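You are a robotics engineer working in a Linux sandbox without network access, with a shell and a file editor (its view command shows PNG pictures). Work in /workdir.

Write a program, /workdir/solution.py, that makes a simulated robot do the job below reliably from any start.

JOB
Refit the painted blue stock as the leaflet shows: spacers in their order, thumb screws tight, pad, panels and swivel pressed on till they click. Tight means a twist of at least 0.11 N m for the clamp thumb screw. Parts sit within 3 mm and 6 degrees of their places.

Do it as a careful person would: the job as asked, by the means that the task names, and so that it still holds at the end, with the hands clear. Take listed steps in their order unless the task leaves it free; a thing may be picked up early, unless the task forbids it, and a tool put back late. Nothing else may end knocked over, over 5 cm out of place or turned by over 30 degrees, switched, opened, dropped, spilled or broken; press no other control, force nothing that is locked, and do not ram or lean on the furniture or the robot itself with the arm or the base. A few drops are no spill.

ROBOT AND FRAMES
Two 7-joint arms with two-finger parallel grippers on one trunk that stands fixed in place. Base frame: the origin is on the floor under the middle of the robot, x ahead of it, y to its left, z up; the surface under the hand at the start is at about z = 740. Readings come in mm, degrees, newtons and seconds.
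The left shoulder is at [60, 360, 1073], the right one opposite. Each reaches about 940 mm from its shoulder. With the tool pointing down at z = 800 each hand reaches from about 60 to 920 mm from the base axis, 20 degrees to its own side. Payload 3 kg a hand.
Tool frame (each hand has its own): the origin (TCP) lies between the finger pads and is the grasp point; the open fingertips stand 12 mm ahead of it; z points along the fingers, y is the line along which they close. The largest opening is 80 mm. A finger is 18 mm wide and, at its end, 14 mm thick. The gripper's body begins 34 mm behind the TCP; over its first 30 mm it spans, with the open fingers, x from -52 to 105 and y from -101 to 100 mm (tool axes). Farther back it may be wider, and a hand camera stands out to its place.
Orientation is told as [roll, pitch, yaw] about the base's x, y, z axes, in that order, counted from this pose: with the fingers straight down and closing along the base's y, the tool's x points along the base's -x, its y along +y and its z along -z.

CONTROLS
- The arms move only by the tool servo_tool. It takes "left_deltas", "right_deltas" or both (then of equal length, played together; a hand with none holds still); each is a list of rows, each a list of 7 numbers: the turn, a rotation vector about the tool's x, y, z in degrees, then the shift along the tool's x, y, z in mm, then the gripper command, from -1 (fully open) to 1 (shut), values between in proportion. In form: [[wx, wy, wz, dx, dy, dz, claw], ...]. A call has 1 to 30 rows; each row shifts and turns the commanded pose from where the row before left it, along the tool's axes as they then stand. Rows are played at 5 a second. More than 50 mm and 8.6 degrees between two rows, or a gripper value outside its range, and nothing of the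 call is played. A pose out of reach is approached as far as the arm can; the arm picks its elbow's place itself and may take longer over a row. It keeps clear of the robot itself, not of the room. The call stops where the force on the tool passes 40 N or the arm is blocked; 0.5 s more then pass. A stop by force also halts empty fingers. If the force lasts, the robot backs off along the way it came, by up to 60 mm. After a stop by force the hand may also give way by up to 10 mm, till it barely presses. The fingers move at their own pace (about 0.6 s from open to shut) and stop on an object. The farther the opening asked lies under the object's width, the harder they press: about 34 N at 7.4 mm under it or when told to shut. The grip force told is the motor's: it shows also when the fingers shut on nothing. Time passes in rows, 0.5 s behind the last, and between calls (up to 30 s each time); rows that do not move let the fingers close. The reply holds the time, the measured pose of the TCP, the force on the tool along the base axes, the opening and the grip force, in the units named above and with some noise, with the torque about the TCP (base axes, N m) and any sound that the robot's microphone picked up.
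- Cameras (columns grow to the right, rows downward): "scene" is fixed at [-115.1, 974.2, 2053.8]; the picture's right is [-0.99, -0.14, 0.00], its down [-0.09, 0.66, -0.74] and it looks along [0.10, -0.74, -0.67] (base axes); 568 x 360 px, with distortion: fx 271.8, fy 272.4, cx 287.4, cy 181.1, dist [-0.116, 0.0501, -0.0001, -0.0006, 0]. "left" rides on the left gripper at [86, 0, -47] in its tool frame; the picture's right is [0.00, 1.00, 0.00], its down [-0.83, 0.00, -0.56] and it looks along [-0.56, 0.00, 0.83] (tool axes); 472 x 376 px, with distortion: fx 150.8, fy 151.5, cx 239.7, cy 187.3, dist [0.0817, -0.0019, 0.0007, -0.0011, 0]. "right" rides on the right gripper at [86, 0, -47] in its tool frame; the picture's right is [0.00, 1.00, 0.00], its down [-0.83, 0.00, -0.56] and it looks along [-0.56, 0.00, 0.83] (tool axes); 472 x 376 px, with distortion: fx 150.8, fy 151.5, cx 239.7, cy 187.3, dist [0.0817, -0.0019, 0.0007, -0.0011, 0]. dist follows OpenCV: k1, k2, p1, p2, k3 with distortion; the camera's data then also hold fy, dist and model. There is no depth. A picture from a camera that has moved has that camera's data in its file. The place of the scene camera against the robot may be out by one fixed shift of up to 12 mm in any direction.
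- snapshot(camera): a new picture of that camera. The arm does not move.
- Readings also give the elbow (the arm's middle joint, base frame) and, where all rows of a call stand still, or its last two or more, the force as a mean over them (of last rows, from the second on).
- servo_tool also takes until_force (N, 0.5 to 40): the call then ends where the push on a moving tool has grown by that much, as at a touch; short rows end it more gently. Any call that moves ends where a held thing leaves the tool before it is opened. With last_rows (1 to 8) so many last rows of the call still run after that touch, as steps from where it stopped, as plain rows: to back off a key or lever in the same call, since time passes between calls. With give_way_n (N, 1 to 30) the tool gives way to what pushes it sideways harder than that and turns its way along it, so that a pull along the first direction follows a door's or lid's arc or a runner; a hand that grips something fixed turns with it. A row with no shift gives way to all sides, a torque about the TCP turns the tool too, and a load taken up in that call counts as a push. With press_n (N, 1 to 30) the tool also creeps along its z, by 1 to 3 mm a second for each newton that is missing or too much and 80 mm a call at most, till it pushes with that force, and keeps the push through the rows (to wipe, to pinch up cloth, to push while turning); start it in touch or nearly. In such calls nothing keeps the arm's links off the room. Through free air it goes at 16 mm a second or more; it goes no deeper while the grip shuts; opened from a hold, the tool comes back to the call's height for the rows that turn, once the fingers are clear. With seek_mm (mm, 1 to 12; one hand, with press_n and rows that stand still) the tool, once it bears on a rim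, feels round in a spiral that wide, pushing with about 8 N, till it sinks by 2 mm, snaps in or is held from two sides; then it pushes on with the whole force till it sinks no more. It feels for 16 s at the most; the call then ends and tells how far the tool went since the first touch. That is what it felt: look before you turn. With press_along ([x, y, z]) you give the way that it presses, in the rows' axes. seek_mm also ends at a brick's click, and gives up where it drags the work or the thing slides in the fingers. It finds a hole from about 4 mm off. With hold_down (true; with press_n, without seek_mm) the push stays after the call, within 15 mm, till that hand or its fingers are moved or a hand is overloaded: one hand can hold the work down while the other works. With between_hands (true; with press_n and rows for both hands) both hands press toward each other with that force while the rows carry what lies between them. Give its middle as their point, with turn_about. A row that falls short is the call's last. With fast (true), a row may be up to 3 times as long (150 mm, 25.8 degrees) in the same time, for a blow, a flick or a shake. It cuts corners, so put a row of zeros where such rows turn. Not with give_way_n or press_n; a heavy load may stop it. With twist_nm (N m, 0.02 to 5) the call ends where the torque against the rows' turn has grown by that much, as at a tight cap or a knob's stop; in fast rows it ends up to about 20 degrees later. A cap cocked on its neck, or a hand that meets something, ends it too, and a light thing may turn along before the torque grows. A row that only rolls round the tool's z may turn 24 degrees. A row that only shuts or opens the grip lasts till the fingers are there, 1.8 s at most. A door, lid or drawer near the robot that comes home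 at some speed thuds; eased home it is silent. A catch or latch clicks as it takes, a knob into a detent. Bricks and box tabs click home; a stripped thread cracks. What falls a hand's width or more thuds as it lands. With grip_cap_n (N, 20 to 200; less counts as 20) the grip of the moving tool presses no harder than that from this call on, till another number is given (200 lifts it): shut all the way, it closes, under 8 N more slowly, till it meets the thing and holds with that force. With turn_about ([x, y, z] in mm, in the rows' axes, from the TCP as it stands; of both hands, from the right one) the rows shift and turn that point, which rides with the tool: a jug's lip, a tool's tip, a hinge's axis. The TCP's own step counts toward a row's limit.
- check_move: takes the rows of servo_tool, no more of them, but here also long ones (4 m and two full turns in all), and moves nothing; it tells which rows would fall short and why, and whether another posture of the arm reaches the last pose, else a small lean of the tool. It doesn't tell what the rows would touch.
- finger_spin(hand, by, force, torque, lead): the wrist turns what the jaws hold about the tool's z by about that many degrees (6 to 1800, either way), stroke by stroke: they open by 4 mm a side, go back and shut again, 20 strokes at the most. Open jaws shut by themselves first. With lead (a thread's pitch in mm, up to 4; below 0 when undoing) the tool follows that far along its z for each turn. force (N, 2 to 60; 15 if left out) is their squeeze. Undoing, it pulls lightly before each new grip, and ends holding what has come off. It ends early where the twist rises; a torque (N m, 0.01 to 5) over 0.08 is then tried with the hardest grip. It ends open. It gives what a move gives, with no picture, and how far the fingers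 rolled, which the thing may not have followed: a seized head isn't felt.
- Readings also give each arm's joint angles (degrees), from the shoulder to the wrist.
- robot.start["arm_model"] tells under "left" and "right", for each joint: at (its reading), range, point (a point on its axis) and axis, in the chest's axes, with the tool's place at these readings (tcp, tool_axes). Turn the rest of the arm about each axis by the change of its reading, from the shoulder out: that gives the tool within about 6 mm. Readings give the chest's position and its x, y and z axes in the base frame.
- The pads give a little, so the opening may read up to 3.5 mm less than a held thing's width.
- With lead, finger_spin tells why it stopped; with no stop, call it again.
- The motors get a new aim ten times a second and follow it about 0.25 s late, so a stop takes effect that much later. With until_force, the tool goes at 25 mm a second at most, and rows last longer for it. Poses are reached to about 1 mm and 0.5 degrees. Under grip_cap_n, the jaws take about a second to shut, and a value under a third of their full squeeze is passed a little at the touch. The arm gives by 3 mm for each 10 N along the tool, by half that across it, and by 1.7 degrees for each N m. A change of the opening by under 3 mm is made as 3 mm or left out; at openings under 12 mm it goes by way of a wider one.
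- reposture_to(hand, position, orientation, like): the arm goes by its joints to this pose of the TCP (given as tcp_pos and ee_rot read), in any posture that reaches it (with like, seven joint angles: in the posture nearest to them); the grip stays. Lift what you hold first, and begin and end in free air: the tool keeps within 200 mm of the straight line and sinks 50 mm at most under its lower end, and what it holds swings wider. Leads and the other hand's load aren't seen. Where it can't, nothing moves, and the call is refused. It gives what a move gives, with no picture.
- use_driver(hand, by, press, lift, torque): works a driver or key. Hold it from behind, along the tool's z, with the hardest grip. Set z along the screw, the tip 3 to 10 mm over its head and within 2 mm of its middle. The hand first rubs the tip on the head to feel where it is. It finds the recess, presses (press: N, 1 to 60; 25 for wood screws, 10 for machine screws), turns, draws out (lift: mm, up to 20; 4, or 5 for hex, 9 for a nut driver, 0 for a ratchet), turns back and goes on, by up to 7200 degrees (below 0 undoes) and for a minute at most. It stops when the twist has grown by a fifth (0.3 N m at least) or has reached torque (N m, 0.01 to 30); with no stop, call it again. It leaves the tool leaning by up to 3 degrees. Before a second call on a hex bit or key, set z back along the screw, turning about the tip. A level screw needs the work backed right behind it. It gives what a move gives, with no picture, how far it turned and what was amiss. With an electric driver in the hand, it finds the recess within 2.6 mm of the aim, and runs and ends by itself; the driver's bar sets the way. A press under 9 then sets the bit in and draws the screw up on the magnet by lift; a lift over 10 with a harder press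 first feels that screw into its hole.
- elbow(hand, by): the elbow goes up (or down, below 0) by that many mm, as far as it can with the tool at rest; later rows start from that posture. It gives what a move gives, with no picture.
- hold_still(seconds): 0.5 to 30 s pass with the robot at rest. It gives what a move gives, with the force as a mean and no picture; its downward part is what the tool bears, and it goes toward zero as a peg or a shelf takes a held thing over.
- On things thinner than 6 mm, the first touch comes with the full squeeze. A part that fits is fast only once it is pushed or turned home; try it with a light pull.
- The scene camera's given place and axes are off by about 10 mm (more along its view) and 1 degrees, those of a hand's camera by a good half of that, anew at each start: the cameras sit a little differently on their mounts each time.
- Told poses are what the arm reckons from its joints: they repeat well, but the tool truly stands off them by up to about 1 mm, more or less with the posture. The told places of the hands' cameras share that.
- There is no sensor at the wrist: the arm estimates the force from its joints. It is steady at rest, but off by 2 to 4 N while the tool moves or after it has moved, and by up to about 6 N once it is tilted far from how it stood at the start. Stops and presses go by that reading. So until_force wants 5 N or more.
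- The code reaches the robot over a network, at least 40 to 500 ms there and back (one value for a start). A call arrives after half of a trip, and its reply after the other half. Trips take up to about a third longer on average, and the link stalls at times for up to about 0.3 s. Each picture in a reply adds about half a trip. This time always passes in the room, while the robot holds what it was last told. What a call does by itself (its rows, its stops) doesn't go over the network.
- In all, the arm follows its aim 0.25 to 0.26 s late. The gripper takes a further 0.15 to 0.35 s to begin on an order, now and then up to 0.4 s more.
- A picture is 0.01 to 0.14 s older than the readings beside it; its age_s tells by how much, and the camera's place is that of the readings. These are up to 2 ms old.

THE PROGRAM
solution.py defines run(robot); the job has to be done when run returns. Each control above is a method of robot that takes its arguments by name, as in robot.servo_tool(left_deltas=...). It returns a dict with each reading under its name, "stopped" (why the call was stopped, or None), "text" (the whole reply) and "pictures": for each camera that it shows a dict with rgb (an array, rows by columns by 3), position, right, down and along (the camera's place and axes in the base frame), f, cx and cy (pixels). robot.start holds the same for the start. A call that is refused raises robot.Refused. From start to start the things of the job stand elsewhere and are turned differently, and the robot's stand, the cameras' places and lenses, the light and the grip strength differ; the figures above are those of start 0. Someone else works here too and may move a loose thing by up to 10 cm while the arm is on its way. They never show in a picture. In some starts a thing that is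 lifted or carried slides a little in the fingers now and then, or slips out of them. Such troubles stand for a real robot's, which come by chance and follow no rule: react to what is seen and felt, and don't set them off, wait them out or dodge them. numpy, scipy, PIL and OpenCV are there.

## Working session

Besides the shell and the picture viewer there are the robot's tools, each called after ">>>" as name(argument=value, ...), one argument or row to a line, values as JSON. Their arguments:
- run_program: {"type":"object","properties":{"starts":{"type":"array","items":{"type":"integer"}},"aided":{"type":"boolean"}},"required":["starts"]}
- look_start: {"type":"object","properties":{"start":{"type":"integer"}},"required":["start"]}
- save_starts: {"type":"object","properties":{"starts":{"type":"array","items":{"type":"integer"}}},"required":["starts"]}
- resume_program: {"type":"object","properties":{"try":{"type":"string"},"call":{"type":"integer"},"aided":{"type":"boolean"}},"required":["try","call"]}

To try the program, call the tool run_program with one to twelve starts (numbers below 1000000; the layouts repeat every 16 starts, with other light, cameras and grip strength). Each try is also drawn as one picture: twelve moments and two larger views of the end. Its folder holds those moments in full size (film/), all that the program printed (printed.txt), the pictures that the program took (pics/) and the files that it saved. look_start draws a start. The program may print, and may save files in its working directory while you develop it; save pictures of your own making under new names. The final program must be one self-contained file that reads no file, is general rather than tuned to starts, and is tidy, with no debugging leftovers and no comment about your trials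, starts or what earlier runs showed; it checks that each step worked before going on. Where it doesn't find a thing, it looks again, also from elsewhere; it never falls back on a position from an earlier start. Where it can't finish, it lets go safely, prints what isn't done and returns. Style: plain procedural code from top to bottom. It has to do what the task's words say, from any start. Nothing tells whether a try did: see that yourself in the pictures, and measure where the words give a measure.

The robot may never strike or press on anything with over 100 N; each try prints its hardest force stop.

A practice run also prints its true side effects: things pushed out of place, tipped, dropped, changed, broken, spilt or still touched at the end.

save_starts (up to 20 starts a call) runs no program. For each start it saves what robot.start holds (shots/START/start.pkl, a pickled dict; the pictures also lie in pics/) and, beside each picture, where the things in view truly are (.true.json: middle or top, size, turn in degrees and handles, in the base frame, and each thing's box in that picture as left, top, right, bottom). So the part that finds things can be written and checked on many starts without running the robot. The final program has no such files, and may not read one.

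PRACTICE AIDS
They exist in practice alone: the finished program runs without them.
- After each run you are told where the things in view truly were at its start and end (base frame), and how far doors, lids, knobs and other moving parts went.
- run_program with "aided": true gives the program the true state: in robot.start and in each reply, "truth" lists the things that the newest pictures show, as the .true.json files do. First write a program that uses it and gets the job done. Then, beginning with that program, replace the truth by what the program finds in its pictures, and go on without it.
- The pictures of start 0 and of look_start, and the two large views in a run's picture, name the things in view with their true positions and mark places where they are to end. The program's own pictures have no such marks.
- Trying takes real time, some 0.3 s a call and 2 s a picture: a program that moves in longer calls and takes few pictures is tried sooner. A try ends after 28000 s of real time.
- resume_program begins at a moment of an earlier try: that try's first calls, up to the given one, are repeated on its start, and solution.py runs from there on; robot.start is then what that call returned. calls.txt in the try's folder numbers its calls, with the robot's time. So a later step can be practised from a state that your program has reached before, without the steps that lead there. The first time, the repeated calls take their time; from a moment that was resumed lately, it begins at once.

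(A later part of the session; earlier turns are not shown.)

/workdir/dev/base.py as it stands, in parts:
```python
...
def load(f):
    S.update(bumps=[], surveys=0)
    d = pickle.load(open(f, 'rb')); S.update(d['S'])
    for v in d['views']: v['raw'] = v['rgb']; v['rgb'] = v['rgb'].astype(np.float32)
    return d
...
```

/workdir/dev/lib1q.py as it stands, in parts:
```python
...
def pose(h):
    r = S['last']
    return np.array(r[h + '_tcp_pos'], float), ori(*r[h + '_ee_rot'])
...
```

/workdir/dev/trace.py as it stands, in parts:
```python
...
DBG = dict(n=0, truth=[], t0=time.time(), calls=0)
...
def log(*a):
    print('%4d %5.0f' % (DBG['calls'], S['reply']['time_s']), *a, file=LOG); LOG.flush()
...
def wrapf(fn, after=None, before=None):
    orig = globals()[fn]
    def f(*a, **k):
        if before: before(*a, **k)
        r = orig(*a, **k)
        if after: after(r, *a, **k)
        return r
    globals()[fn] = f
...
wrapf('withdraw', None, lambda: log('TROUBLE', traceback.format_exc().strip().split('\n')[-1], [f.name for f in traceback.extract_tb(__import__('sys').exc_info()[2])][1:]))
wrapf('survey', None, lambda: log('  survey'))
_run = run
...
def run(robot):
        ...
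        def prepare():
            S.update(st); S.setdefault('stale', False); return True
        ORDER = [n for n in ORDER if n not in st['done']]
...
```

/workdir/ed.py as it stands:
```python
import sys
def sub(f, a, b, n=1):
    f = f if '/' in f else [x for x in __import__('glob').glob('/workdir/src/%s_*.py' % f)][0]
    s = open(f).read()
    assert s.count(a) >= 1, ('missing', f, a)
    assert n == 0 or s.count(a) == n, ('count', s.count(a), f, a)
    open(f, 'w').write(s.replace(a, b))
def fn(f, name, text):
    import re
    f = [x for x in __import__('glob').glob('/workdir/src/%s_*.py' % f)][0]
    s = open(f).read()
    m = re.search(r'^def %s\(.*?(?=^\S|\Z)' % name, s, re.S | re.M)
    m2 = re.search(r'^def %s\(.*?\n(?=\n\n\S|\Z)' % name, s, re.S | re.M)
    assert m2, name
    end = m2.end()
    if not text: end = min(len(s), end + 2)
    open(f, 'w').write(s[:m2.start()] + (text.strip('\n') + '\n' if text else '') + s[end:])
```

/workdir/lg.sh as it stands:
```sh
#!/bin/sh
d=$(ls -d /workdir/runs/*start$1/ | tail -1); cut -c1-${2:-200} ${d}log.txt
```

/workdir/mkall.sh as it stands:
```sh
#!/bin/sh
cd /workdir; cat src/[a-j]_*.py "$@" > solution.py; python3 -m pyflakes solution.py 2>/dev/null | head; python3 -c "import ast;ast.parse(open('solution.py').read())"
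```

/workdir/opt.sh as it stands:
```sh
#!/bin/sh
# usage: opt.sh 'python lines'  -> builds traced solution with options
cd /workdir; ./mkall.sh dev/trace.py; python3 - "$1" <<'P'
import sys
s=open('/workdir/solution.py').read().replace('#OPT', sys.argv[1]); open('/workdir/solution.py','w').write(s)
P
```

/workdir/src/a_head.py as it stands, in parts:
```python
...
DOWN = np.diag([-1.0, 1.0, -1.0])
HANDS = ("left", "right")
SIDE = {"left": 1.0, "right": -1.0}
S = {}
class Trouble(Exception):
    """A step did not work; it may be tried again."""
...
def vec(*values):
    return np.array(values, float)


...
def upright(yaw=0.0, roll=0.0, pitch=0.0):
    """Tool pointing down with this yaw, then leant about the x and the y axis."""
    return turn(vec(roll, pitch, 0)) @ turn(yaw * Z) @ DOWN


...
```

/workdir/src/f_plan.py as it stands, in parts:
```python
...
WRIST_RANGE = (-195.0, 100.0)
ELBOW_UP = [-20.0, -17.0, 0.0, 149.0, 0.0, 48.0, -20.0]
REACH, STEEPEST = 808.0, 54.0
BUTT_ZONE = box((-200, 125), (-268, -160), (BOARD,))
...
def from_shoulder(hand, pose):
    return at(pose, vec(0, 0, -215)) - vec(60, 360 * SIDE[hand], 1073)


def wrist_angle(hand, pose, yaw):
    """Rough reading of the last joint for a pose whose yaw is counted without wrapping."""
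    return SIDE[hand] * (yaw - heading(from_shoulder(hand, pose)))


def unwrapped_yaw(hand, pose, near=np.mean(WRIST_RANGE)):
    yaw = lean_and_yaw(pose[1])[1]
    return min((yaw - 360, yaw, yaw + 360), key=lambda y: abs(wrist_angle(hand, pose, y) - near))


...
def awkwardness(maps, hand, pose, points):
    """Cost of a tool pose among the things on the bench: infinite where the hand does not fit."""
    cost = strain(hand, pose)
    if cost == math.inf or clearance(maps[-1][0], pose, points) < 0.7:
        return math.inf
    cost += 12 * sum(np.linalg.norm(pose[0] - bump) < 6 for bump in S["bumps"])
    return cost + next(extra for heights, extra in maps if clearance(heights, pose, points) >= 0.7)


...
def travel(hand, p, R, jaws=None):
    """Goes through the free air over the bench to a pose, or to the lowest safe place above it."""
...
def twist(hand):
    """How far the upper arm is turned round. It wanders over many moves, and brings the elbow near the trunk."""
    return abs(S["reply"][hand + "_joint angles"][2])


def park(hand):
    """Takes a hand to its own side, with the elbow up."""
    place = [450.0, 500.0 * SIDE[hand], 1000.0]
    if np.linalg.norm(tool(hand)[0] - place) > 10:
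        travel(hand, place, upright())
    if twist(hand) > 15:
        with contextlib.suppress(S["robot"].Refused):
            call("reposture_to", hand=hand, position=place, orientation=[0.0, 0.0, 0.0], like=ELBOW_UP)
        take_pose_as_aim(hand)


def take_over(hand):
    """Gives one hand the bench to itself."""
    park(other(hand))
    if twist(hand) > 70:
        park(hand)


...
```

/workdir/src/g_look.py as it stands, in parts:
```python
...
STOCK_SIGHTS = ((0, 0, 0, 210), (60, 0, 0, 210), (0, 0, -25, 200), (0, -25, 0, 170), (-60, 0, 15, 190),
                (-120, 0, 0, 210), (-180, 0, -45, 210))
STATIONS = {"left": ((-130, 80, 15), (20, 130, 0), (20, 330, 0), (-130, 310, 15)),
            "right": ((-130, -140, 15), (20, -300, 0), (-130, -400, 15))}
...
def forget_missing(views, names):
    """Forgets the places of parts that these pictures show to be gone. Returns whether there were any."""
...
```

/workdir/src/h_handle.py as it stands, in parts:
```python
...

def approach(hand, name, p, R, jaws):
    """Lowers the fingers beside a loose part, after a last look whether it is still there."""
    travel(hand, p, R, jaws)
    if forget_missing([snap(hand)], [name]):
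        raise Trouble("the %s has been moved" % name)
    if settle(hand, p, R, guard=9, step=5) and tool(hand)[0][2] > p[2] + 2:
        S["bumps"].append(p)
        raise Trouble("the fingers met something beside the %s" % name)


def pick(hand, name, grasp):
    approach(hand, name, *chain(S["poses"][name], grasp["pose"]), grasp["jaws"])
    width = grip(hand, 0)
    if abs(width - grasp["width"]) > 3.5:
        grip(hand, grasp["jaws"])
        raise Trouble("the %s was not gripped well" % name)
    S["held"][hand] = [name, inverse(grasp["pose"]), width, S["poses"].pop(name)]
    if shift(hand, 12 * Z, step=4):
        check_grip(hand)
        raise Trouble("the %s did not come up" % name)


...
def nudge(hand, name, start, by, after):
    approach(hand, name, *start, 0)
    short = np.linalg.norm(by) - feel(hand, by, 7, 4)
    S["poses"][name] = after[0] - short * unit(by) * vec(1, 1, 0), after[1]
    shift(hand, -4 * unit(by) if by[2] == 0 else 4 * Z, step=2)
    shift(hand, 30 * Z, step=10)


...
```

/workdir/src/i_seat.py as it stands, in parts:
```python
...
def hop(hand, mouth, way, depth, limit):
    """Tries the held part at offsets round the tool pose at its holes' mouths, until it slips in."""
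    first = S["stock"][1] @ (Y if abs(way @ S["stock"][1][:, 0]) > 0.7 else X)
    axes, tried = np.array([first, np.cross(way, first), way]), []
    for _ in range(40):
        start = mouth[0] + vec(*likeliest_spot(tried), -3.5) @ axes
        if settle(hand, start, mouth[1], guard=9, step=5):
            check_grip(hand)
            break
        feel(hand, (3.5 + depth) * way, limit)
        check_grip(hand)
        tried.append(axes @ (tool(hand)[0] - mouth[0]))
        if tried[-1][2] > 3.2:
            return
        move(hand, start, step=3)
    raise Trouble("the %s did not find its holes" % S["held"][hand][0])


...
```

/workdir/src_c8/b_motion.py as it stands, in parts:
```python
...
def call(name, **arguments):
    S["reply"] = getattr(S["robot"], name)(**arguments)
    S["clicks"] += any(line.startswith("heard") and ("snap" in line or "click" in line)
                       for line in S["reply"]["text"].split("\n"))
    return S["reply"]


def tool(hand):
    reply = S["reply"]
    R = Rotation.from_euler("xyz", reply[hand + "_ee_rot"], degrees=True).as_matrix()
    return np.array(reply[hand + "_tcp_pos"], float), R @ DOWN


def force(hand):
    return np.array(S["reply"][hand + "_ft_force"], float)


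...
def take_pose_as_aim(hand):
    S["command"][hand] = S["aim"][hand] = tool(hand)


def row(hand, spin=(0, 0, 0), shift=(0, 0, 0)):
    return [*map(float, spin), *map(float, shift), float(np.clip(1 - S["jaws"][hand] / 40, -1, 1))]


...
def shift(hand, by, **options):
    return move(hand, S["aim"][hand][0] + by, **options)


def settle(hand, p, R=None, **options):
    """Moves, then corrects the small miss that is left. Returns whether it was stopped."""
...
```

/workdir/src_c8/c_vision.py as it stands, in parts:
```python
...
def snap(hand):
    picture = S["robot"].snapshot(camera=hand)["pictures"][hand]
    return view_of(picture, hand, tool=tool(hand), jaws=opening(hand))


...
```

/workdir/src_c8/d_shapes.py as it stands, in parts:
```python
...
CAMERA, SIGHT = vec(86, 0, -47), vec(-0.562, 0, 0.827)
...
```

View /workdir/v/a.png

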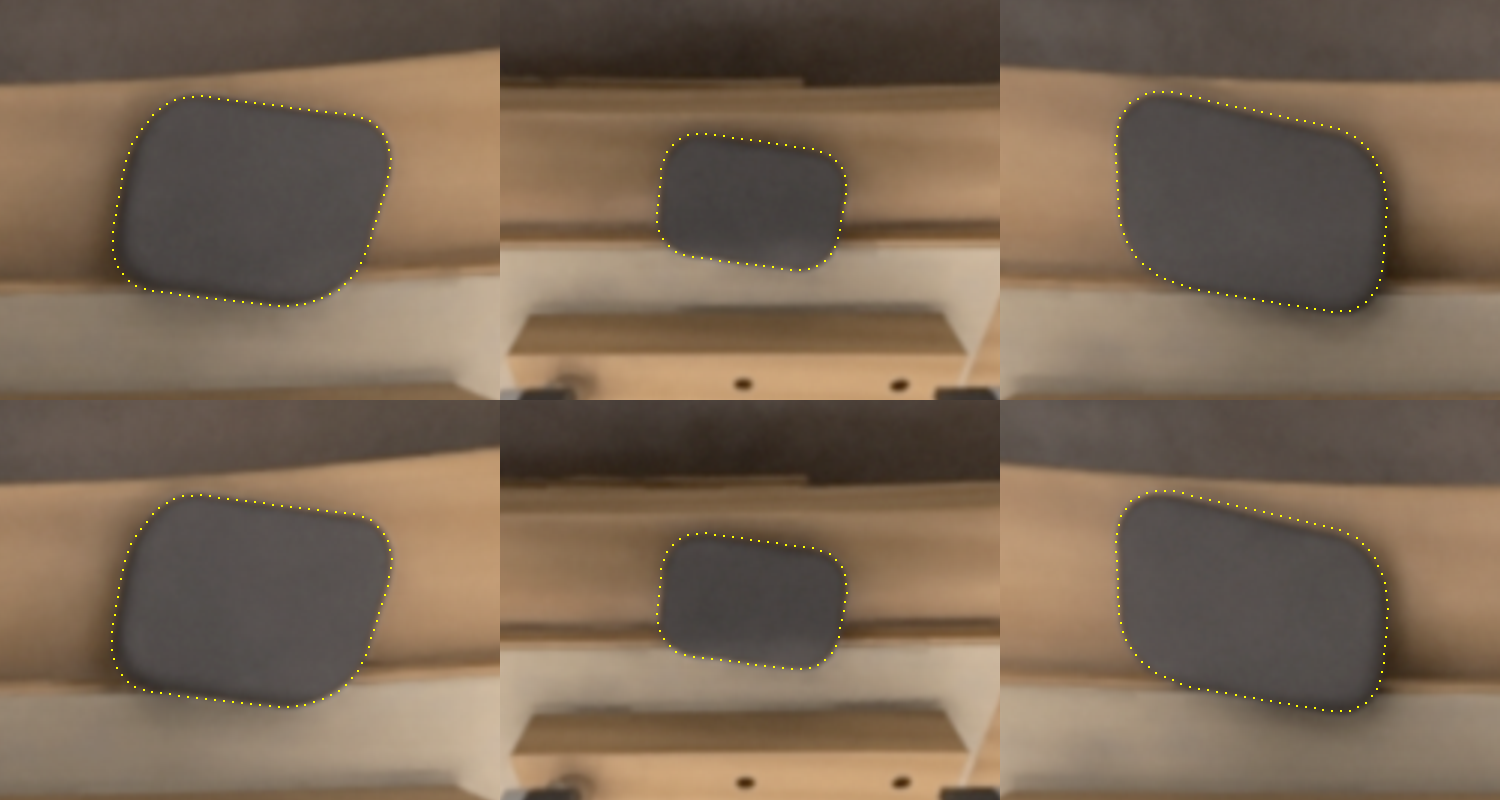

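```bash
cd /workdir && python3 - <<'P'
s=open('/workdir/dev/trace.py').read()
s=s.replace("wrapf('survey', None,", """def move_after(r, hand, p, *a, **k):
    miss = tool(hand)[0] - np.asarray(p, float)
    if not r and np.linalg.norm(miss) > 2.5 and k.get('step', 45) != 0.5: log('      SHORT', hand, miss, 'at', tool(hand)[0], S['reply'][hand + '_ee_rot'], 'J', S['reply'][hand + '_joint angles'], 'F', force(hand))
wrapf('move', move_after)
wrapf('grip', lambda r, h, j: j == 0 and log('    shut on', r, 'miss', tool(h)[0] - S['aim'][h][0], 'F', force(h), 'J', S['reply'][h + '_joint angles']))
wrapf('survey', None,""")
open('/workdir/dev/trace.py','w').write(s)
import pickle,glob
st=pickle.load(open(glob.glob('/workdir/shots/*/start.pkl')[0],'rb'))
for h in ('left','right'):
    m=st['arm_model'][h]; print(h, [j['range'] for j in (m['joints'] if 'joints' in m else m) ] if not isinstance(m,dict) or 'joints' in m else m)
P
./opt.sh 'ORDER=("rubber panel",);MAXTRY=2'
```

```text
left {'at': [29.16, -2.76, 5.58, 129.72, 0.36, 53.03, 34.53], 'range': [[-164.0, 164.0], [-99.0, 99.0], [-164.0, 164.0], [6.0, 174.0], [-164.0, 164.0], [-33.0, 179.0], [-209.0, 119.0]], 'point': [[60.0, 360.0, 0.0], [60.0, 360.0, 0.0], [46.7, 367.4, 315.6], [114.4, 320.5, 319.6], [407.8, 118.0, 154.6], [407.8, 118.0, 154.6], [480.3, 68.1, 47.6]], 'axis': [[0.0, 0.0, -1.0], [0.4872, 0.8733, 0.0], [0.0421, -0.0235, -0.9988], [0.5698, 0.8218, 0.0047], [-0.6582, 0.4529, 0.6013], [0.5666, 0.824, -0.0004], [0.0001, 0.0004, 1.0]], 'slides': [False, False, False, False, False, False, False], 'tcp': [480.2, 68.1, -52.4], 'tool_axes': [[-1.0, -0.0003, 0.0001], [-0.0003, 1.0, -0.0004], [-0.0001, -0.0004, -1.0]]}
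right {'at': [1.82, -12.59, 4.72, 138.8, 1.27, 53.74, 5.66], 'range': [[-164.0, 164.0], [-99.0, 99.0], [-164.0, 164.0], [6.0, 174.0], [-164.0, 164.0], [-33.0, 179.0], [-209.0, 119.0]], 'point': [[60.0, -360.0, 0.0], [60.0, -360.0, 0.0], [-8.8, -362.2, 308.4], [71.2, -352.9, 326.3], [427.7, -315.6, 165.8], [427.7, -315.6, 165.8], [515.3, -306.9, 58.8]], 'axis': [[0.0, 0.0, 1.0], [-0.0317, 0.9995, 0.0], [-0.2178, -0.0069, 0.976], [-0.1118, 0.9936, -0.0179], [0.8025, 0.0797, -0.5913], [-0.0989, 0.9951, -0.0001], [0.0002, -0.0001, -1.0]], 'slides': [False, False, False, False, False, False, False], 'tcp': [515.3, -306.9, -41.2], 'tool_axes': [[-1.0, -0.0002, -0.0002], [-0.0002, 1.0, -0.0001], [0.0002, -0.0001, -1.0]]}
```

>>> run_program(
  starts=[22],
  aided=true,
)

```text
start 22: the program ran to its end; ended at 207 s after 195 calls; force stops 0; side effects: none; picture: runs/058_start22/film.png
truly, at the start (base frame, mm): white butt spacer middle [635.0, -214.0, 771.0], turned 0.0 degrees; grey butt spacer middle [635.0, -109.0, 771.0], turned 0.0 degrees; orange butt spacer middle [635.0, -162.0, 771.0], turned 0.0 degrees; blue cheek rest middle [465.0, 4.0, 771.0], turned -140.0 degrees; black recoil pad middle [635.0, -268.0, 771.0], turned 0.0 degrees; clamp thumb screw middle [613.0, 410.0, 765.0], turned 114.0 degrees; clamp thumb screw middle [459.0, 283.0, 765.0], turned -36.0 degrees; carbon side panel middle [740.0, 430.0, 755.0], turned -118.0 degrees; rubber grip panel middle [412.0, 458.0, 750.0], turned 168.0 degrees; push button swivel middle [469.0, 395.0, 784.0], turned 0.0 degrees; blue butt stock middle [626.0, 193.0, 785.0], turned -90.0 degrees; beige work board middle [580.0, 120.0, 764.0], turned -90.0 degrees
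truly, at the end (base frame, mm): white butt spacer middle [635.0, -214.0, 771.0], turned 0.0 degrees; grey butt spacer middle [635.0, -109.0, 771.0], turned 0.0 degrees; orange butt spacer middle [635.0, -162.0, 771.0], turned 0.0 degrees; black recoil pad middle [635.0, -268.0, 771.0], turned 0.0 degrees; clamp thumb screw middle [613.0, 410.0, 765.0], turned 114.0 degrees; clamp thumb screw middle [459.0, 283.0, 765.0], turned -36.0 degrees; carbon side panel middle [740.0, 430.0, 755.0], turned -118.0 degrees; rubber grip panel middle [412.0, 458.0, 750.0], turned 168.0 degrees; push button swivel middle [469.0, 395.0, 784.0], turned 0.0 degrees; blue butt stock middle [626.0, 193.0, 785.0], turned -90.0 degrees; brass rod guide middle [715.0, 645.0, 767.0], turned -90.0 degrees; beige work board middle [580.0, 120.0, 764.0], turned -90.0 degrees; patch tin middle [715.0, 740.0, 767.0], turned -90.0 degrees
trying again: the rubber panel was not gripped well
trying again: the rubber panel was not gripped well
```

```bash
cd /workdir && ./lg.sh 22 230 | grep -v " far \|stock\|leaflet" | head -40; cat > /tmp/opt.txt <<'P'
RESUME='/workdir/runs/057_start25/state0569.pkl'
def _stop(r,h,by,*a,**k):
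    DBG['nf']=DBG.get('nf',0)+1
    if DBG['nf']>=2:
        log(S['robot'].check_move(left_deltas=[row('left',shift=S['aim']['left'][1].T@(-12*Z))])['text'][:500]); raise SystemExit
wrapf('feel',_stop)
P
./opt.sh "$(cat /tmp/opt.txt)"
```

```text
  25    25 calibrated right [ 4.9 -2.2  0.3 -0.4 -0.2 -0.2] [156.9 140.1 118.9]
  54    58 calibrated left [-5.4  3.6 -7.6 -0.5 -0.2  0.3] [168.  144.5 117. ]
  54    58   survey
  85    90 PART rubber panel real 41
 113   122    fit rubber panel score 0.60 at [-212.9  265.2  748.9] yaw 79.9 tilt 25.1 | err [-0.1 -0.5  0.8] true yaw 168.0 tilt 25 pics [24]
 114   122   pick left rubber panel cost 4.0 lean [ -2.8 -25. ] yaw -10 at [ 0.  0. 16.] cant 0
 117   128       SHORT left [ 0.8  0.1 22.9] at [406.9 458.2 786.2] [1.9, -25.2, -11.0] J [-59.3, 27.2, 34.1, 169.5, -0.4, -33.1, -41.2] F [ 0.4  0.9 -0.3]
 118   129       SHORT left [ 0.8  0.2 19.7] at [406.9 458.3 783. ] [1.6, -24.8, -10.9] J [-57.3, 27.1, 31.9, 169.1, -1.9, -32.7, -39.6] F [ 0.6  0.2 -0.4]
 119   130       SHORT left [ 1.   0.1 17.7] at [407.1 458.2 781. ] [1.6, -24.8, -10.9] J [-59.1, 28.3, 34.1, 168.9, 0.8, -33.0, -42.3] F [1.2 0.7 1.2]
 120   131       SHORT left [ 1.3  0.6 15.5] at [407.4 458.7 778.8] [1.6, -24.8, -10.9] J [-57.1, 28.4, 31.7, 168.6, -1.1, -33.2, -40.7] F [2.  1.9 0.6]
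 121   132       SHORT left [ 1.1  1.7 13.2] at [407.2 459.8 776.5] [1.3, -24.4, -10.8] J [-57.0, 28.6, 31.5, 168.3, -1.0, -32.7, -40.8] F [ 1.9  0.5 -0.4]
 122   133     shut on 0.0 miss [ 1.   1.5 13.3] F [ 1.8  0.4 -0.4] J [-57.0, 28.6, 31.4, 168.3, -1.0, -32.7, -40.8]
 123   134 TROUBLE <run_path>.Trouble: the rubber panel was not gripped well ['f', 'refit', 'bring', 'drop_in', 'fetch', 'f', 'pick']
 124   137       SHORT left [ -0.3   0.3 -20.1] at [406.8 459.9 844.9] [1.3, -24.3, -10.7] J [-82.4, 9.2, 51.4, 172.5, -25.9, -19.0, -17.0] F [ 1.5  1.3 -0.2]
 125   138 PART rubber panel real 61
 125   138   survey
 183   191    fit rubber panel score 0.55 at [-213.   265.   748.9] yaw 80.3 tilt 25.2 | err [-0.2 -0.7  0.8] true yaw 168.0 tilt 25 pics [38]
 184   191   pick left rubber panel cost 4.0 lean [ -2.4 -25.1] yaw -10 at [ 0.  0. 16.] cant 0
 187   198       SHORT left [ 1.7  0.5 23.1] at [407.6 458.4 786.5] [1.8, -25.2, -10.6] J [-61.9, 28.0, 37.3, 169.4, 2.7, -33.0, -43.7] F [0.3 1.9 1.6]
 188   198       SHORT left [ 1.8  0.6 21. ] at [407.7 458.5 784.4] [1.5, -24.8, -10.5] J [-58.6, 27.2, 33.4, 169.1, -0.6, -32.4, -40.3] F [ 1.6 -1.5  0.3]
 189   199       SHORT left [ 1.8  0.9 19. ] at [407.7 458.8 782.4] [1.5, -24.8, -10.5] J [-58.2, 27.7, 33.1, 168.9, -0.4, -32.8, -40.6] F [1.7 0.3 0.4]
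 190   200       SHORT left [ 1.6  0.6 16.9] at [407.5 458.5 780.3] [1.5, -24.8, -10.5] J [-57.9, 28.3, 32.7, 168.7, -0.3, -33.1, -40.9] F [2.2 0.  2. ]
 191   201       SHORT left [ 2.2  1.4 15.6] at [408.1 459.3 779. ] [1.3, -24.4, -10.4] J [-57.8, 28.2, 32.6, 168.4, -0.2, -32.4, -40.9] F [0.7 0.4 0.4]
 192   202     shut on 0.0 miss [ 2.1  1.4 15.5] F [0.6 0.5 0.4] J [-57.8, 28.2, 32.6, 168.4, -0.2, -32.4, -40.9]
 193   204 TROUBLE <run_path>.Trouble: the rubber panel was not gripped well ['f', 'refit', 'bring', 'drop_in', 'fetch', 'f', 'pick']
 194   206       SHORT left [  0.   -0.7 -18.6] at [408.  458.6 846.4] [1.3, -24.4, -10.4] J [-83.8, 9.1, 53.4, 172.6, -25.2, -18.9, -16.8] F [ 1.   1.8 -0.8]
```

>>> resume_program(
  try="057_start25",
  call=569,
  aided=true,
)

```text
start 25: the program ran to its end; ended at 706 s after 57 calls; force stops 0; side effects: painted screw1 is still touched; picture: runs/059_start25/film.png
truly, at the start (base frame, mm): white butt spacer middle [685.0, -364.0, 771.0], turned 0.0 degrees; grey butt spacer middle [685.0, -259.0, 771.0], turned 0.0 degrees; orange butt spacer middle [685.0, -312.0, 771.0], turned 0.0 degrees; blue cheek rest middle [503.0, -278.0, 771.0], turned -100.0 degrees; black recoil pad middle [685.0, -418.0, 771.0], turned 0.0 degrees; clamp thumb screw middle [647.0, 414.0, 753.0], turned -7.0 degrees; clamp thumb screw middle [470.0, 36.0, 754.0], turned 132.0 degrees; carbon side panel middle [780.0, 280.0, 755.0], turned 31.0 degrees; rubber grip panel middle [482.0, 393.0, 757.0], turned -21.0 degrees; push button swivel middle [519.0, 245.0, 784.0], turned 0.0 degrees; blue butt stock middle [676.0, 43.0, 785.0], turned -90.0 degrees; beige work board middle [630.0, -30.0, 764.0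], turned -90.0 degrees
truly, at the end (base frame, mm): white butt spacer middle [678.0, -127.0, 784.0], turned 0.0 degrees; grey butt spacer middle [678.0, -135.0, 784.0], turned 0.0 degrees; orange butt spacer middle [678.0, -143.0, 784.0], turned 0.0 degrees; blue cheek rest middle [640.0, -30.0, 785.0], turned -90.0 degrees; black recoil pad middle [678.0, -161.0, 785.0], turned 0.0 degrees; clamp thumb screw middle [653.0, 7.0, 822.0], turned 165.0 degrees; blue butt stock middle [678.0, 44.0, 785.0], turned -90.0 degrees; beige work board middle [630.0, -29.0, 764.0], turned -90.0 degrees; stock leaflet middle [963.0, -43.0, 873.0], turned -95.0 degrees
```

```bash
cd /workdir && ./lg.sh 25 330 | grep -v " far \|stock\|leaflet" | head -40
```

```text
 569   640 PART first thumb screw real 283
 570   644       SHORT right [2.4 0.3 1.2] at [ 452.4 -499.7 1001.2] [-0.3, 0.0, 0.0] J [-24.0, -17.2, 4.5, 148.5, 1.4, 48.7, -20.7] F [2.4 1.3 1.8]
 595   665    fit first thumb screw score 0.38 at [-130.9   41.6  766.4] yaw -103.8 tilt 67.5 | err [-0.8 -1.2 -0.4] true yaw 92.0 tilt 66 pics [4]
 595   665    fit first thumb screw score 0.39 at [-130.8   41.7  766.2] yaw -146.4 tilt 66.8 | err [-0.8 -1.2 -0.7] true yaw 92.0 tilt 66 pics [4]
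 596   665   pick left first thumb screw cost 12.4 lean [  8.9 -13.1] yaw -118 at [4.7 0.7 3.7] cant 0
 605   682     shut on 25.5 miss [ 1.  -0.6  0.6] F [-0.7 -0.4 -1.6] J [22.1, 32.3, 7.0, 124.1, -48.7, 23.6, -44.9]
 606   684    picked w 25.5
 612   690    inhand first thumb screw shift [-0.1 -0.4  0. ] turn [ 0.2  0.5 -0.5] w 25.8 at [-23.8 -35.1 863.9] yaw 149.8 tilt 1.2 | err [-1.1 -0.6  0.4] true yaw 164.0 tilt 1 pic 8
 613   691       SHORT left [ 0.4 -0.5 14.9] at [646.8  10.1 856.5] [1.0, -52.4, -22.7] J [58.9, 46.0, -29.7, 121.0, -1.7, -32.6, 26.6] F [-0.9 -3.1 -2.6]
 614   692       SHORT left [ 0.7 -0.3 11.3] at [647.1  10.3 852.9] [1.0, -52.4, -22.7] J [57.3, 45.9, -27.5, 120.8, 0.4, -32.8, 23.8] F [-0.7 -2.6 -3.6]
 615   693       SHORT left [ 0.5 -1.1 10.2] at [646.9   9.5 851.8] [1.1, -52.4, -22.7] J [58.7, 46.6, -29.4, 120.6, -1.2, -32.9, 26.4] F [-0.8 -2.3 -2.9]
 616   694       SHORT left [ 0.3 -1.2  8.6] at [646.7   9.4 850.2] [1.0, -52.4, -22.7] J [58.6, 46.9, -29.3, 120.5, -1.2, -33.0, 26.4] F [-0.9 -2.5 -3.2]
 617   695       SHORT left [ 0.8 -1.4  7.1] at [647.2   9.2 848.7] [1.0, -52.4, -22.7] J [58.5, 47.1, -29.2, 120.3, -1.1, -33.0, 26.5] F [-0.7 -2.6 -3.2]
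 618   698       SHORT left [ 1.4 -1.4 10.1] at [647.8   9.2 838.2] [1.7, -51.7, -23.3] J [59.3, 48.9, -30.2, 119.5, -2.1, -32.8, 28.3] F [-0.8 -2.5 -2.8]
 618   698      feel left [ -0.   -0.  -13.5] went 3.4 at [-27.2 -33.3 838.2] F [-0.8 -2.5 -2.8] 
 620   700       SHORT left [ 1.4 -1.9  1.3] at [647.8   8.7 842.9] [1.7, -51.8, -23.3] J [57.4, 47.4, -27.6, 119.7, 0.4, -32.4, 24.2] F [-0.8 -2.7 -3.3]
 621   700       SHORT left [ 1.4 -2.   1.3] at [647.8   8.6 842.9] [1.7, -51.8, -23.2] J [57.5, 47.4, -27.6, 119.7, 0.4, -32.5, 24.2] F [-0.5 -2.6 -3.3]
 622   701       SHORT left [ 1.4 -2.   1.3] at [647.8   8.6 842.9] [1.7, -51.8, -23.3] J [57.5, 47.4, -27.6, 119.7, 0.4, -32.5, 24.2] F [-0.7 -2.6 -3.3]
 623   702       SHORT left [ 1.4 -2.   1.3] at [647.8   8.6 842.9] [1.7, -51.8, -23.2] J [57.5, 47.4, -27.6, 119.7, 0.4, -32.5, 24.2] F [-0.6 -2.7 -3.6]
 625   705       SHORT left [ 1.6 -1.9 10.7] at [648.    8.7 838.8] [1.8, -51.9, -23.3] J [56.8, 47.9, -26.5, 119.3, 1.7, -32.8, 22.9] F [-1.1 -0.2  1.9]
 625   705      feel left [ -0.   -0.  -13.5] went 2.8 at [-27.  -33.8 838.8] F [-1.1 -0.2  1.9] 
 626   705       unreachable : row 1 (row 1: joint 6 at its end (1 is at the shoulder); short by 7.0 mm and 0.0 degrees; another posture of
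 626   705 left hand would fall short: row 1 (row 1: joint 6 at its end (1 is at the shoulder); short by 7.0 mm and 0.0 degrees; another posture of the arm reaches the last pose)
```

```bash
cd /workdir && cat > /tmp/e1.py <<'P'
import sys; sys.path.insert(0,'/workdir')
from ed import *
fn('f', 'strain', '''def wrist_bend(hand, pose):
    """Reading of the sixth joint with the arm in the plane of the tool's z, and the wrist's distance from the shoulder."""
    flange = from_shoulder(hand, pose)
    along = flange @ pose[1][:, 2] + 8
    across = math.sqrt(max(flange @ flange - (along - 8) ** 2, 0)) - 88
    span = math.hypot(along, across)
    corner = math.acos(np.clip((FOREARM ** 2 + span ** 2 - UPPER_ARM ** 2) / (2 * FOREARM * span), -1, 1))
    return math.degrees(math.atan2(across, along) - corner) - 12.1, span


def strain(hand, pose):
    """Cost of a tool pose for the arm: infinite where it is likely out of reach."""
    lean = math.degrees(math.acos(np.clip(-pose[1][2, 2], -1, 1)))
    reach = np.linalg.norm(from_shoulder(hand, pose))
    bend, span = wrist_bend(hand, pose)
    if lean > STEEPEST or reach > REACH or bend < -26 or span < 225:
        return math.inf
    wrist = wrist_angle(hand, pose, unwrapped_yaw(hand, pose))
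    spare = min(wrist - WRIST_RANGE[0], WRIST_RANGE[1] - wrist)
    if spare < 0:
        return math.inf
    return lean / 12 + max(0, reach - 760) / 10 + max(0, 60 - spare) / 15 + max(0, -bend) / 6
''')
sub('f', 'REACH, STEEPEST = 808.0, 54.0', 'REACH, STEEPEST, UPPER_ARM, FOREARM = 808.0, 54.0, 326.6, 392.8')
sub('f', '''    cost += 12 * sum(np.linalg.norm(pose[0] - bump) < 6 for bump in S["bumps"])''',
'''    cost += 12 * sum(np.linalg.norm(pose[0] - p) < 10 and np.abs(np.diag(R.T @ pose[1])).min() > 0.97 for p, R in S["failures"])''')
sub('j', 'bumps=[]', 'failures=[]')
fn('h', 'approach', '''def approach(hand, name, p, R, jaws):
    """Lowers the fingers beside a loose part, after a last look whether it is still there.

    The pose counts as a failure until the caller strikes it off.
    """
    S["failures"].append((p, R))
    travel(hand, p, R, jaws)
    if forget_missing([snap(hand)], [name]):
        raise Trouble("the %s has been moved" % name)
    settle(hand, p, R, guard=9, step=5)
    if np.linalg.norm(tool(hand)[0] - p) > 2.5:
        raise Trouble("the fingers did not get down beside the %s" % name)
''')
sub('h', '''    S["held"][hand] = [name, inverse''', '''    S["failures"].pop()
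    S["held"][hand] = [name, inverse''')
sub('h', '''    approach(hand, name, *start, 0)
''', '''    approach(hand, name, *start, 0)
    S["failures"].pop()
''')
sub('i', '''        if settle(hand, start, mouth[1], guard=9, step=5):
            check_grip''', '''        if settle(hand, start, mouth[1], guard=9, step=5) or np.linalg.norm(tool(hand)[0] - start) > 2.5:
            check_grip''')
sub('i', '''    raise Trouble("the %s did not find its holes"''', '''    S["failures"].append(mouth)
    raise Trouble("the %s did not find its holes"''')
fn('f', 'park', '''def park(hand):
    """Takes a hand to its own side, with the elbow up. An arm that is too wound up for that goes by its joints."""
    place = [450.0, 500.0 * SIDE[hand], 1000.0]
    if np.linalg.norm(tool(hand)[0] - place) > 10:
        with contextlib.suppress(Trouble):
            travel(hand, place, upright())
    if np.linalg.norm(tool(hand)[0] - place) > 10:
        take_pose_as_aim(hand)
        shift(hand, max(0.0, 980 - tool(hand)[0][2]) * Z, step=20)
    elif twist(hand) < 15:
        return
    with contextlib.suppress(S["robot"].Refused):
        call("reposture_to", hand=hand, position=place, orientation=[0.0, 0.0, 0.0], like=ELBOW_UP)
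    take_pose_as_aim(hand)
    if np.linalg.norm(tool(hand)[0] - place) > 10:
        raise Trouble("the %s arm does not get out of the way" % hand)
''')
P
python3 /tmp/e1.py; sed -i 's/S.update(bumps=\[\], surveys=0)/S.update(failures=[], surveys=0)/' dev/base.py; sed -i "s/S.update(st); S.setdefault('stale', False)/S.update(st); S.setdefault('failures', []); S.setdefault('stale', False)/" dev/trace.py
cat > /tmp/p5.py <<'P'
exec(open('/workdir/dev/base.py').read())
def P(p,e): return vec(*p), Rotation.from_euler('xyz',e,degrees=True).as_matrix()@DOWN
print(wrist_bend('left',P((406.9,458.2,786.2),(1.9,-25.2,-11))), wrist_bend('left',P((406.8,459.9,844.9),(1.3,-24.3,-10.7))), wrist_bend('left',P((646.8,10.1,856.5),(1,-52.4,-22.7))), wrist_bend('left',P((450,500,1000),(0,0,0))))
for bx,by in ((526,192),(526,42),(576,42),(576,192),(626,142),(676,42),(676,192)):
  for hand in HANDS:
    out=[]
    for yaw, roll, pitch, far in STOCK_SIGHTS:
        R=upright(SIDE[hand] * yaw, SIDE[hand] * roll, pitch); t=vec(bx,by-52+40*SIDE[hand],804); pose=(t-far*R@SIGHT-R@CAMERA,R)
        out.append('%4.0f/%3.0f'%wrist_bend(hand,pose)+('!' if strain(hand,pose)==math.inf else ' '))
    st=[]
    for x,y,pitch in STATIONS[hand]:
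        R=upright(0,0,pitch); pose=(vec(bx+x,by+y,985)-R@CAMERA,R); st.append('%4.0f/%3.0f'%wrist_bend(hand,pose)+('!' if strain(hand,pose)==math.inf else ' '))
    print(bx,by,hand[0],*out,'|',*st)
P
python3 /tmp/p5.py
python3 - <<'P'
import glob,re,collections
for f in sorted(glob.glob('/workdir/runs/0[45]*/log.txt')):
    rounds=[]
    for l in open(f):
        if 'pinched' in l: rounds.append([])
        if 'creep' in l and rounds:
            v=[float(x) for x in re.findall(r'-?\d+\.?\d*(?:e-?\d+)?', l.split('creep')[1])]
            if abs(v[1])>.5: rounds[-1].append((v[4],v[10]))
    if rounds and sum(map(len,rounds))>1: print(f.split('/')[-2],[len(r) for r in rounds])
    elif rounds: print('.',end='')
P
```

```text
(-32.95345607715051, 238.39072878014986) (-18.10793777885783, 214.32630467972137) (-32.57123933224227, 491.85290578987684) (48.6052558224655, 352.80505987024287)
526 192 l   38/387    39/413    -2/272    24/372    57/481    40/422   -27/246! |   53/389    45/491    46/512    53/402 
526 192 r   49/548    52/579!   20/466    19/480    66/613    50/563     8/444  |   58/535    49/542    53/405 
526 42 l   42/462    44/491     9/365    19/413    60/539    44/485    -8/339  |   54/437    47/519    45/489    53/381 
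526 42 r   41/450    43/479     7/351    19/405    60/530    43/475   -10/325  |   54/449    45/498    53/381 
576 42 l   45/502    47/531     9/401    23/459    65/583    47/528    -9/374  |   57/482    51/566    49/539    55/431 
576 42 r   44/491    46/519     8/388    24/452    64/574    46/518   -11/361  |   57/492    49/547    55/431 
576 192 l   40/433    42/458    -1/317    28/421    61/528    42/470   -27/289! |   56/438    49/540    50/559    56/450 
576 192 r   52/583    56/614!   21/496    24/521    72/652    54/601     7/472  |   62/573    53/588    56/452 
626 142 l   44/498    46/523     4/384    30/478    67/590    47/532   -20/356  |   59/496    54/594    54/598    59/487 
626 142 r   53/589    56/618    18/492    28/538    76/666    55/612     1/465  |   65/585    57/618    59/489 
676 42 l   52/586    56/614    13/479    34/552    78/673    56/616    -7/451  |   65/574    63/662    60/638    62/530 
676 42 r   51/577    54/604    12/468    34/546    77/665    55/608   -10/439  |   66/583    61/645    62/530 
676 192 l   47/527    49/551     4/408    37/521    71/625    50/566   -22/380  |   63/536    60/639    62/656    63/546 
676 192 r   62/659    68/688    25/563    35/606    95/734!   66/681     8/536  |   73/654    67/681    63/548 
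.042_start1 [3]
042_start3 [3]
.............050_start9 [7]
051_start11 [12, 12, 1]
.051_start13 [3]
....Traceback (most recent call last):
  File "<stdin>", line 8, in <module>
IndexError: list index out of range
```

```bash
cd /workdir && sed -n '/PART recoil/,/home recoil/p' runs/057_start35/log.txt | grep -v stock | cut -c1-150 | sed 's/creep \[[^]]*\]//' | head -62
```

```text
 327   392 PART recoil pad real 267
 351   414    fit recoil pad score 0.63 at [   7.5 -459.5  771.8] yaw -0.0 tilt 0.2 | err [-1.1 -0.   0.8] true yaw 0.0 tilt 90 pics [60]
 352   414   pick right recoil pad cost 7.0 lean [0.  0.2] yaw -0 at [ 0.  0. 20.] cant 0
 361   425    picked w 24.5
 369   438      feel right [ -0.  -0. -21.] went 14.0 at [   0.3 -223.9  792.5] F [ 0.6  0.1 -0.7] stop
 370   439      press right 12 at [   0.2 -223.9  792.2] F [-7.7 -3.  12.7]
 386   453    fit recoil pad score 0.40 at [   0.4 -223.6  772.1] yaw 0.1 tilt 0.2 | err [-1.2 -0.1  1.1] true yaw 0.0 tilt 90 pics [64]
 398   477      pinched L [ -77.2 -226.3  782.3] [-18.7   2.3  -0.3] R [  73.6 -228.5  780.3] [18.4  1.  -1.3]
 409   493       L [ -78.7 -226.9  770. ] [-20.7   5.7   2.5] R [  74.4 -228.3  777.5] [17.3  1.1  5.8]
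 415   503       L [ -76.8 -217.   782.6] [-20.2   0.4  -1.1] R [  76.5 -219.9  791.2] [18.3 -5.  -1. ]
 421   511       L [ -78.1 -217.   784.7] [-22.9   2.3  -1.7] R [  75.2 -220.2  792.7] [19.3 -3.3 -2.1]
 427   520       L [ -77.6 -217.2  782.7] [-22.5   1.1   0. ] R [  75.8 -219.9  789.8] [20.9 -3.6 -3.3]
 437   534       L [ -76.6 -217.   785.4] [-19.4   1.9  -1.2] R [  76.9 -219.8  792.6] [19.3 -5.  -1.9]
 445   546       L [ -76.3 -216.3  782.4] [-20.8  -0.6  -0.5] R [  77.  -219.4  789.1] [19.1 -5.3 -2. ]
 453   558       L [ -78.9 -216.   784.3] [-19.4  -1.9  -1.6] R [  74.4 -217.6  790.6] [18.9 -2.1 -2.6]
 461   569       L [ -75.5 -214.9  783.8] [-20.5  -4.   -4.4] R [  77.9 -217.1  791.8] [18.1 -5.5  0. ]
 467   578       L [ -76.9 -216.2  786.4] [-21.   -2.3  -3. ] R [  76.4 -218.5  794.1] [19.3 -4.5 -1.2]
 474   589       L [ -76.9 -215.7  781.3] [-22.7  -1.9  -2.8] R [  76.3 -218.1  788.6] [19.4 -4.6 -2.1]
 481   599       L [ -79.7 -215.9  785. ] [-22.1  -3.8  -1.5] R [  73.6 -218.6  792. ] [18.5 -4.3 -2.2]
 488   609       L [ -79.1 -215.6  783.3] [-19.   -1.5  -2.5] R [  74.1 -218.1  789.8] [17.9 -6.5 -0.3]
 494   618       L [ -75.2 -215.5  784.6] [-21.6  -1.3  -4.8] R [  78.4 -216.6  792.4] [19.5 -2.  -1.3]
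 503   631       L [ -75.  -215.6  781.8] [-22.3   0.8  -2.8] R [  78.5 -217.8  789.7] [19.3 -3.  -0.6]
 526   660    fit recoil pad score 0.38 at [  -0.5 -220.3  771.7] yaw 0.6 tilt 0.2 | err [-1.1  0.1  0.7] true yaw 1.0 tilt 90 pics [67]
 539   686      pinched L [ -77.9 -223.7  781.3] [-17.7   2.1  -1.5] R [  72.7 -224.2  781.4] [17.8  0.1 -0.6]
 551   703       L [ -78.9 -227.2  771.7] [-21.1   0.8  -0.3] R [  74.1 -229.3  777.8] [17.8 -0.4  4.2]
 558   714       L [ -77.2 -220.1  784.8] [-20.   -1.   -0.6] R [  75.8 -223.   791.3] [19.5 -4.1 -2.8]
 567   726       L [ -78.2 -219.8  787. ] [-21.4  -1.2  -1.7] R [  75.1 -223.   792.4] [17.6 -4.5 -2.9]
 572   734       L [ -78.2 -220.   784.3] [-20.8  -0.7  -1.5] R [  75.2 -222.8  790.3] [18.4 -5.1 -2. ]
 579   744       L [ -76.7 -220.2  787.1] [-21.7  -2.   -2.2] R [  76.6 -222.3  792.7] [20.8 -3.  -0.8]
 586   754       L [ -76.5 -218.7  784. ] [-19.7  -1.9   0. ] R [  76.9 -222.1  790.9] [18.7 -3.2  0.1]
 592   762       L [ -78.9 -219.7  785.8] [-21.1  -1.5  -0.2] R [  74.4 -223.   791.8] [19.6 -5.  -1.5]
 598   771       L [ -75.6 -219.2  784.9] [-21.3  -0.3  -3.5] R [  77.7 -221.4  791.4] [19.2 -3.5  0.2]
 605   781       L [ -77.2 -219.8  787.2] [-22.3  -0.3  -1.1] R [  76.1 -223.   793.9] [19.5 -4.3 -1.9]
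 614   794       L [ -76.9 -219.7  782.1] [-20.3  -2.   -0.7] R [  76.1 -223.   788.8] [19.  -4.4 -1.8]
 620   803       L [ -79.4 -219.7  787.6] [-23.4   1.   -2.6] R [  73.8 -223.   792.5] [19.6 -4.8 -1.4]
 625   810       L [ -79.6 -219.7  784.2] [-22.5  -1.4  -3.2] R [  73.5 -223.3  790.1] [19.7 -5.  -0.9]
 631   819       L [ -75.1 -220.2  786.8] [-21.1  -2.9  -1.4] R [  77.9 -221.2  792.6] [19.8 -0.2 -1.7]
 636   826       L [ -74.8 -218.8  783.4] [-22.8   0.7  -0.5] R [  78.5 -223.3  790.1] [19.9 -6.6 -1.3]
 661   859    fit recoil pad score 0.40 at [  -0.9 -219.6  771.6] yaw 0.2 tilt 0.2 | err [-1.5  0.8  0.6] true yaw 0.0 tilt 90 pics [70]
 673   882      pinched L [ -78.4 -223.2  780.9] [-20.1   2.5   0.6] R [  72.1 -224.6  779.6] [17.7  1.8 -2.2]
 683   897       L [ -80.1 -227.9  772.2] [-25.5   2.6   2.7] R [  73.5 -229.1  777.6] [19.6  2.   3.9]
 689   906       L [ -77.5 -220.8  786.1] [-21.   -2.1   0. ] R [  76.1 -224.1  790.8] [18.  -5.2 -1.9]
 697   917       L [ -78.6 -220.7  786.9] [-22.9  -0.2  -1.4] R [  75.2 -224.1  793. ] [18.8 -4.1 -1.3]
 702   924       L [ -78.5 -220.8  784.8] [-22.8  -0.5  -1. ] R [  75.4 -224.1  789.9] [18.9 -3.5 -2.2]
 708   933       L [ -76.4 -220.3  786.7] [-20.6   0.5  -0.8] R [  77.3 -223.3  792.4] [21.3 -3.7 -3.6]
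 721   952       L [ -76.1 -209.5  785. ] [-23.1   0.1   0.9] R [  77.5 -211.7  790.8] [20.8 -4.6  0.4]
 737   971    fit recoil pad score 0.63 at [   0.2 -203.   785. ] yaw 0.3 tilt 0.1 | err [-1.4  0.4  0. ] true yaw 0.0 tilt 90 pics [73]
 741   980      feel right [-0.  20.7 -0. ] went 10.2 at [   0.4 -227.6  795.2] F [-0.6 -0.7 -0.8] stop
 748   991      feel left [ -0.  -0. -12.] went 7.5 at [ -7.6  19.4 816.1] F [1.  1.9 1.1] stop
 749   993      press left 25 at [ -7.6  19.4 816. ] F [-8.4  7.4 25.4]
 750   994      press right 16 at [   0.7 -227.1  795.2] F [ -1.3 -17.4  -0.9]
 751   994       heard: snap
 751   995      press right 24 at [   1.  -226.   795.2] F [ -1.3 -22.   -1.3]
 767  1016    fit recoil pad score 0.78 at [   0.3 -201.8  786.2] yaw 0.0 tilt 0.1 | err [-1.3  0.7  1.2] true yaw 0.0 tilt 90 pics [76]
 767  1016   home recoil pad
```

```bash
cd /workdir; ls; wc -l src/*; cat mkall.sh; cat opt.sh
```

```text
crop.py
dev
dg.py
ed.py
last.sh
lg.sh
mk.sh
mkall.sh
mont.py
opt.sh
pics
runs
shots
show_truth.py
solution.py
src
src_c7
src_c8
src_v1
start0
v
   74 src/a_head.py
  151 src/b_motion.py
  175 src/c_vision.py
  140 src/d_shapes.py
  210 src/e_scene.py
  394 src/f_plan.py
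  198 src/g_look.py
  147 src/h_handle.py
  250 src/i_seat.py
  116 src/j_run.py
 1855 total
#!/bin/sh
cd /workdir; cat src/[a-j]_*.py "$@" > solution.py; python3 -m pyflakes solution.py 2>/dev/null | head; python3 -c "import ast;ast.parse(open('solution.py').read())"
#!/bin/sh
# usage: opt.sh 'python lines'  -> builds traced solution with options
cd /workdir; ./mkall.sh dev/trace.py; python3 - "$1" <<'P'
import sys
s=open('/workdir/solution.py').read().replace('#OPT', sys.argv[1]); open('/workdir/solution.py','w').write(s)
P
```

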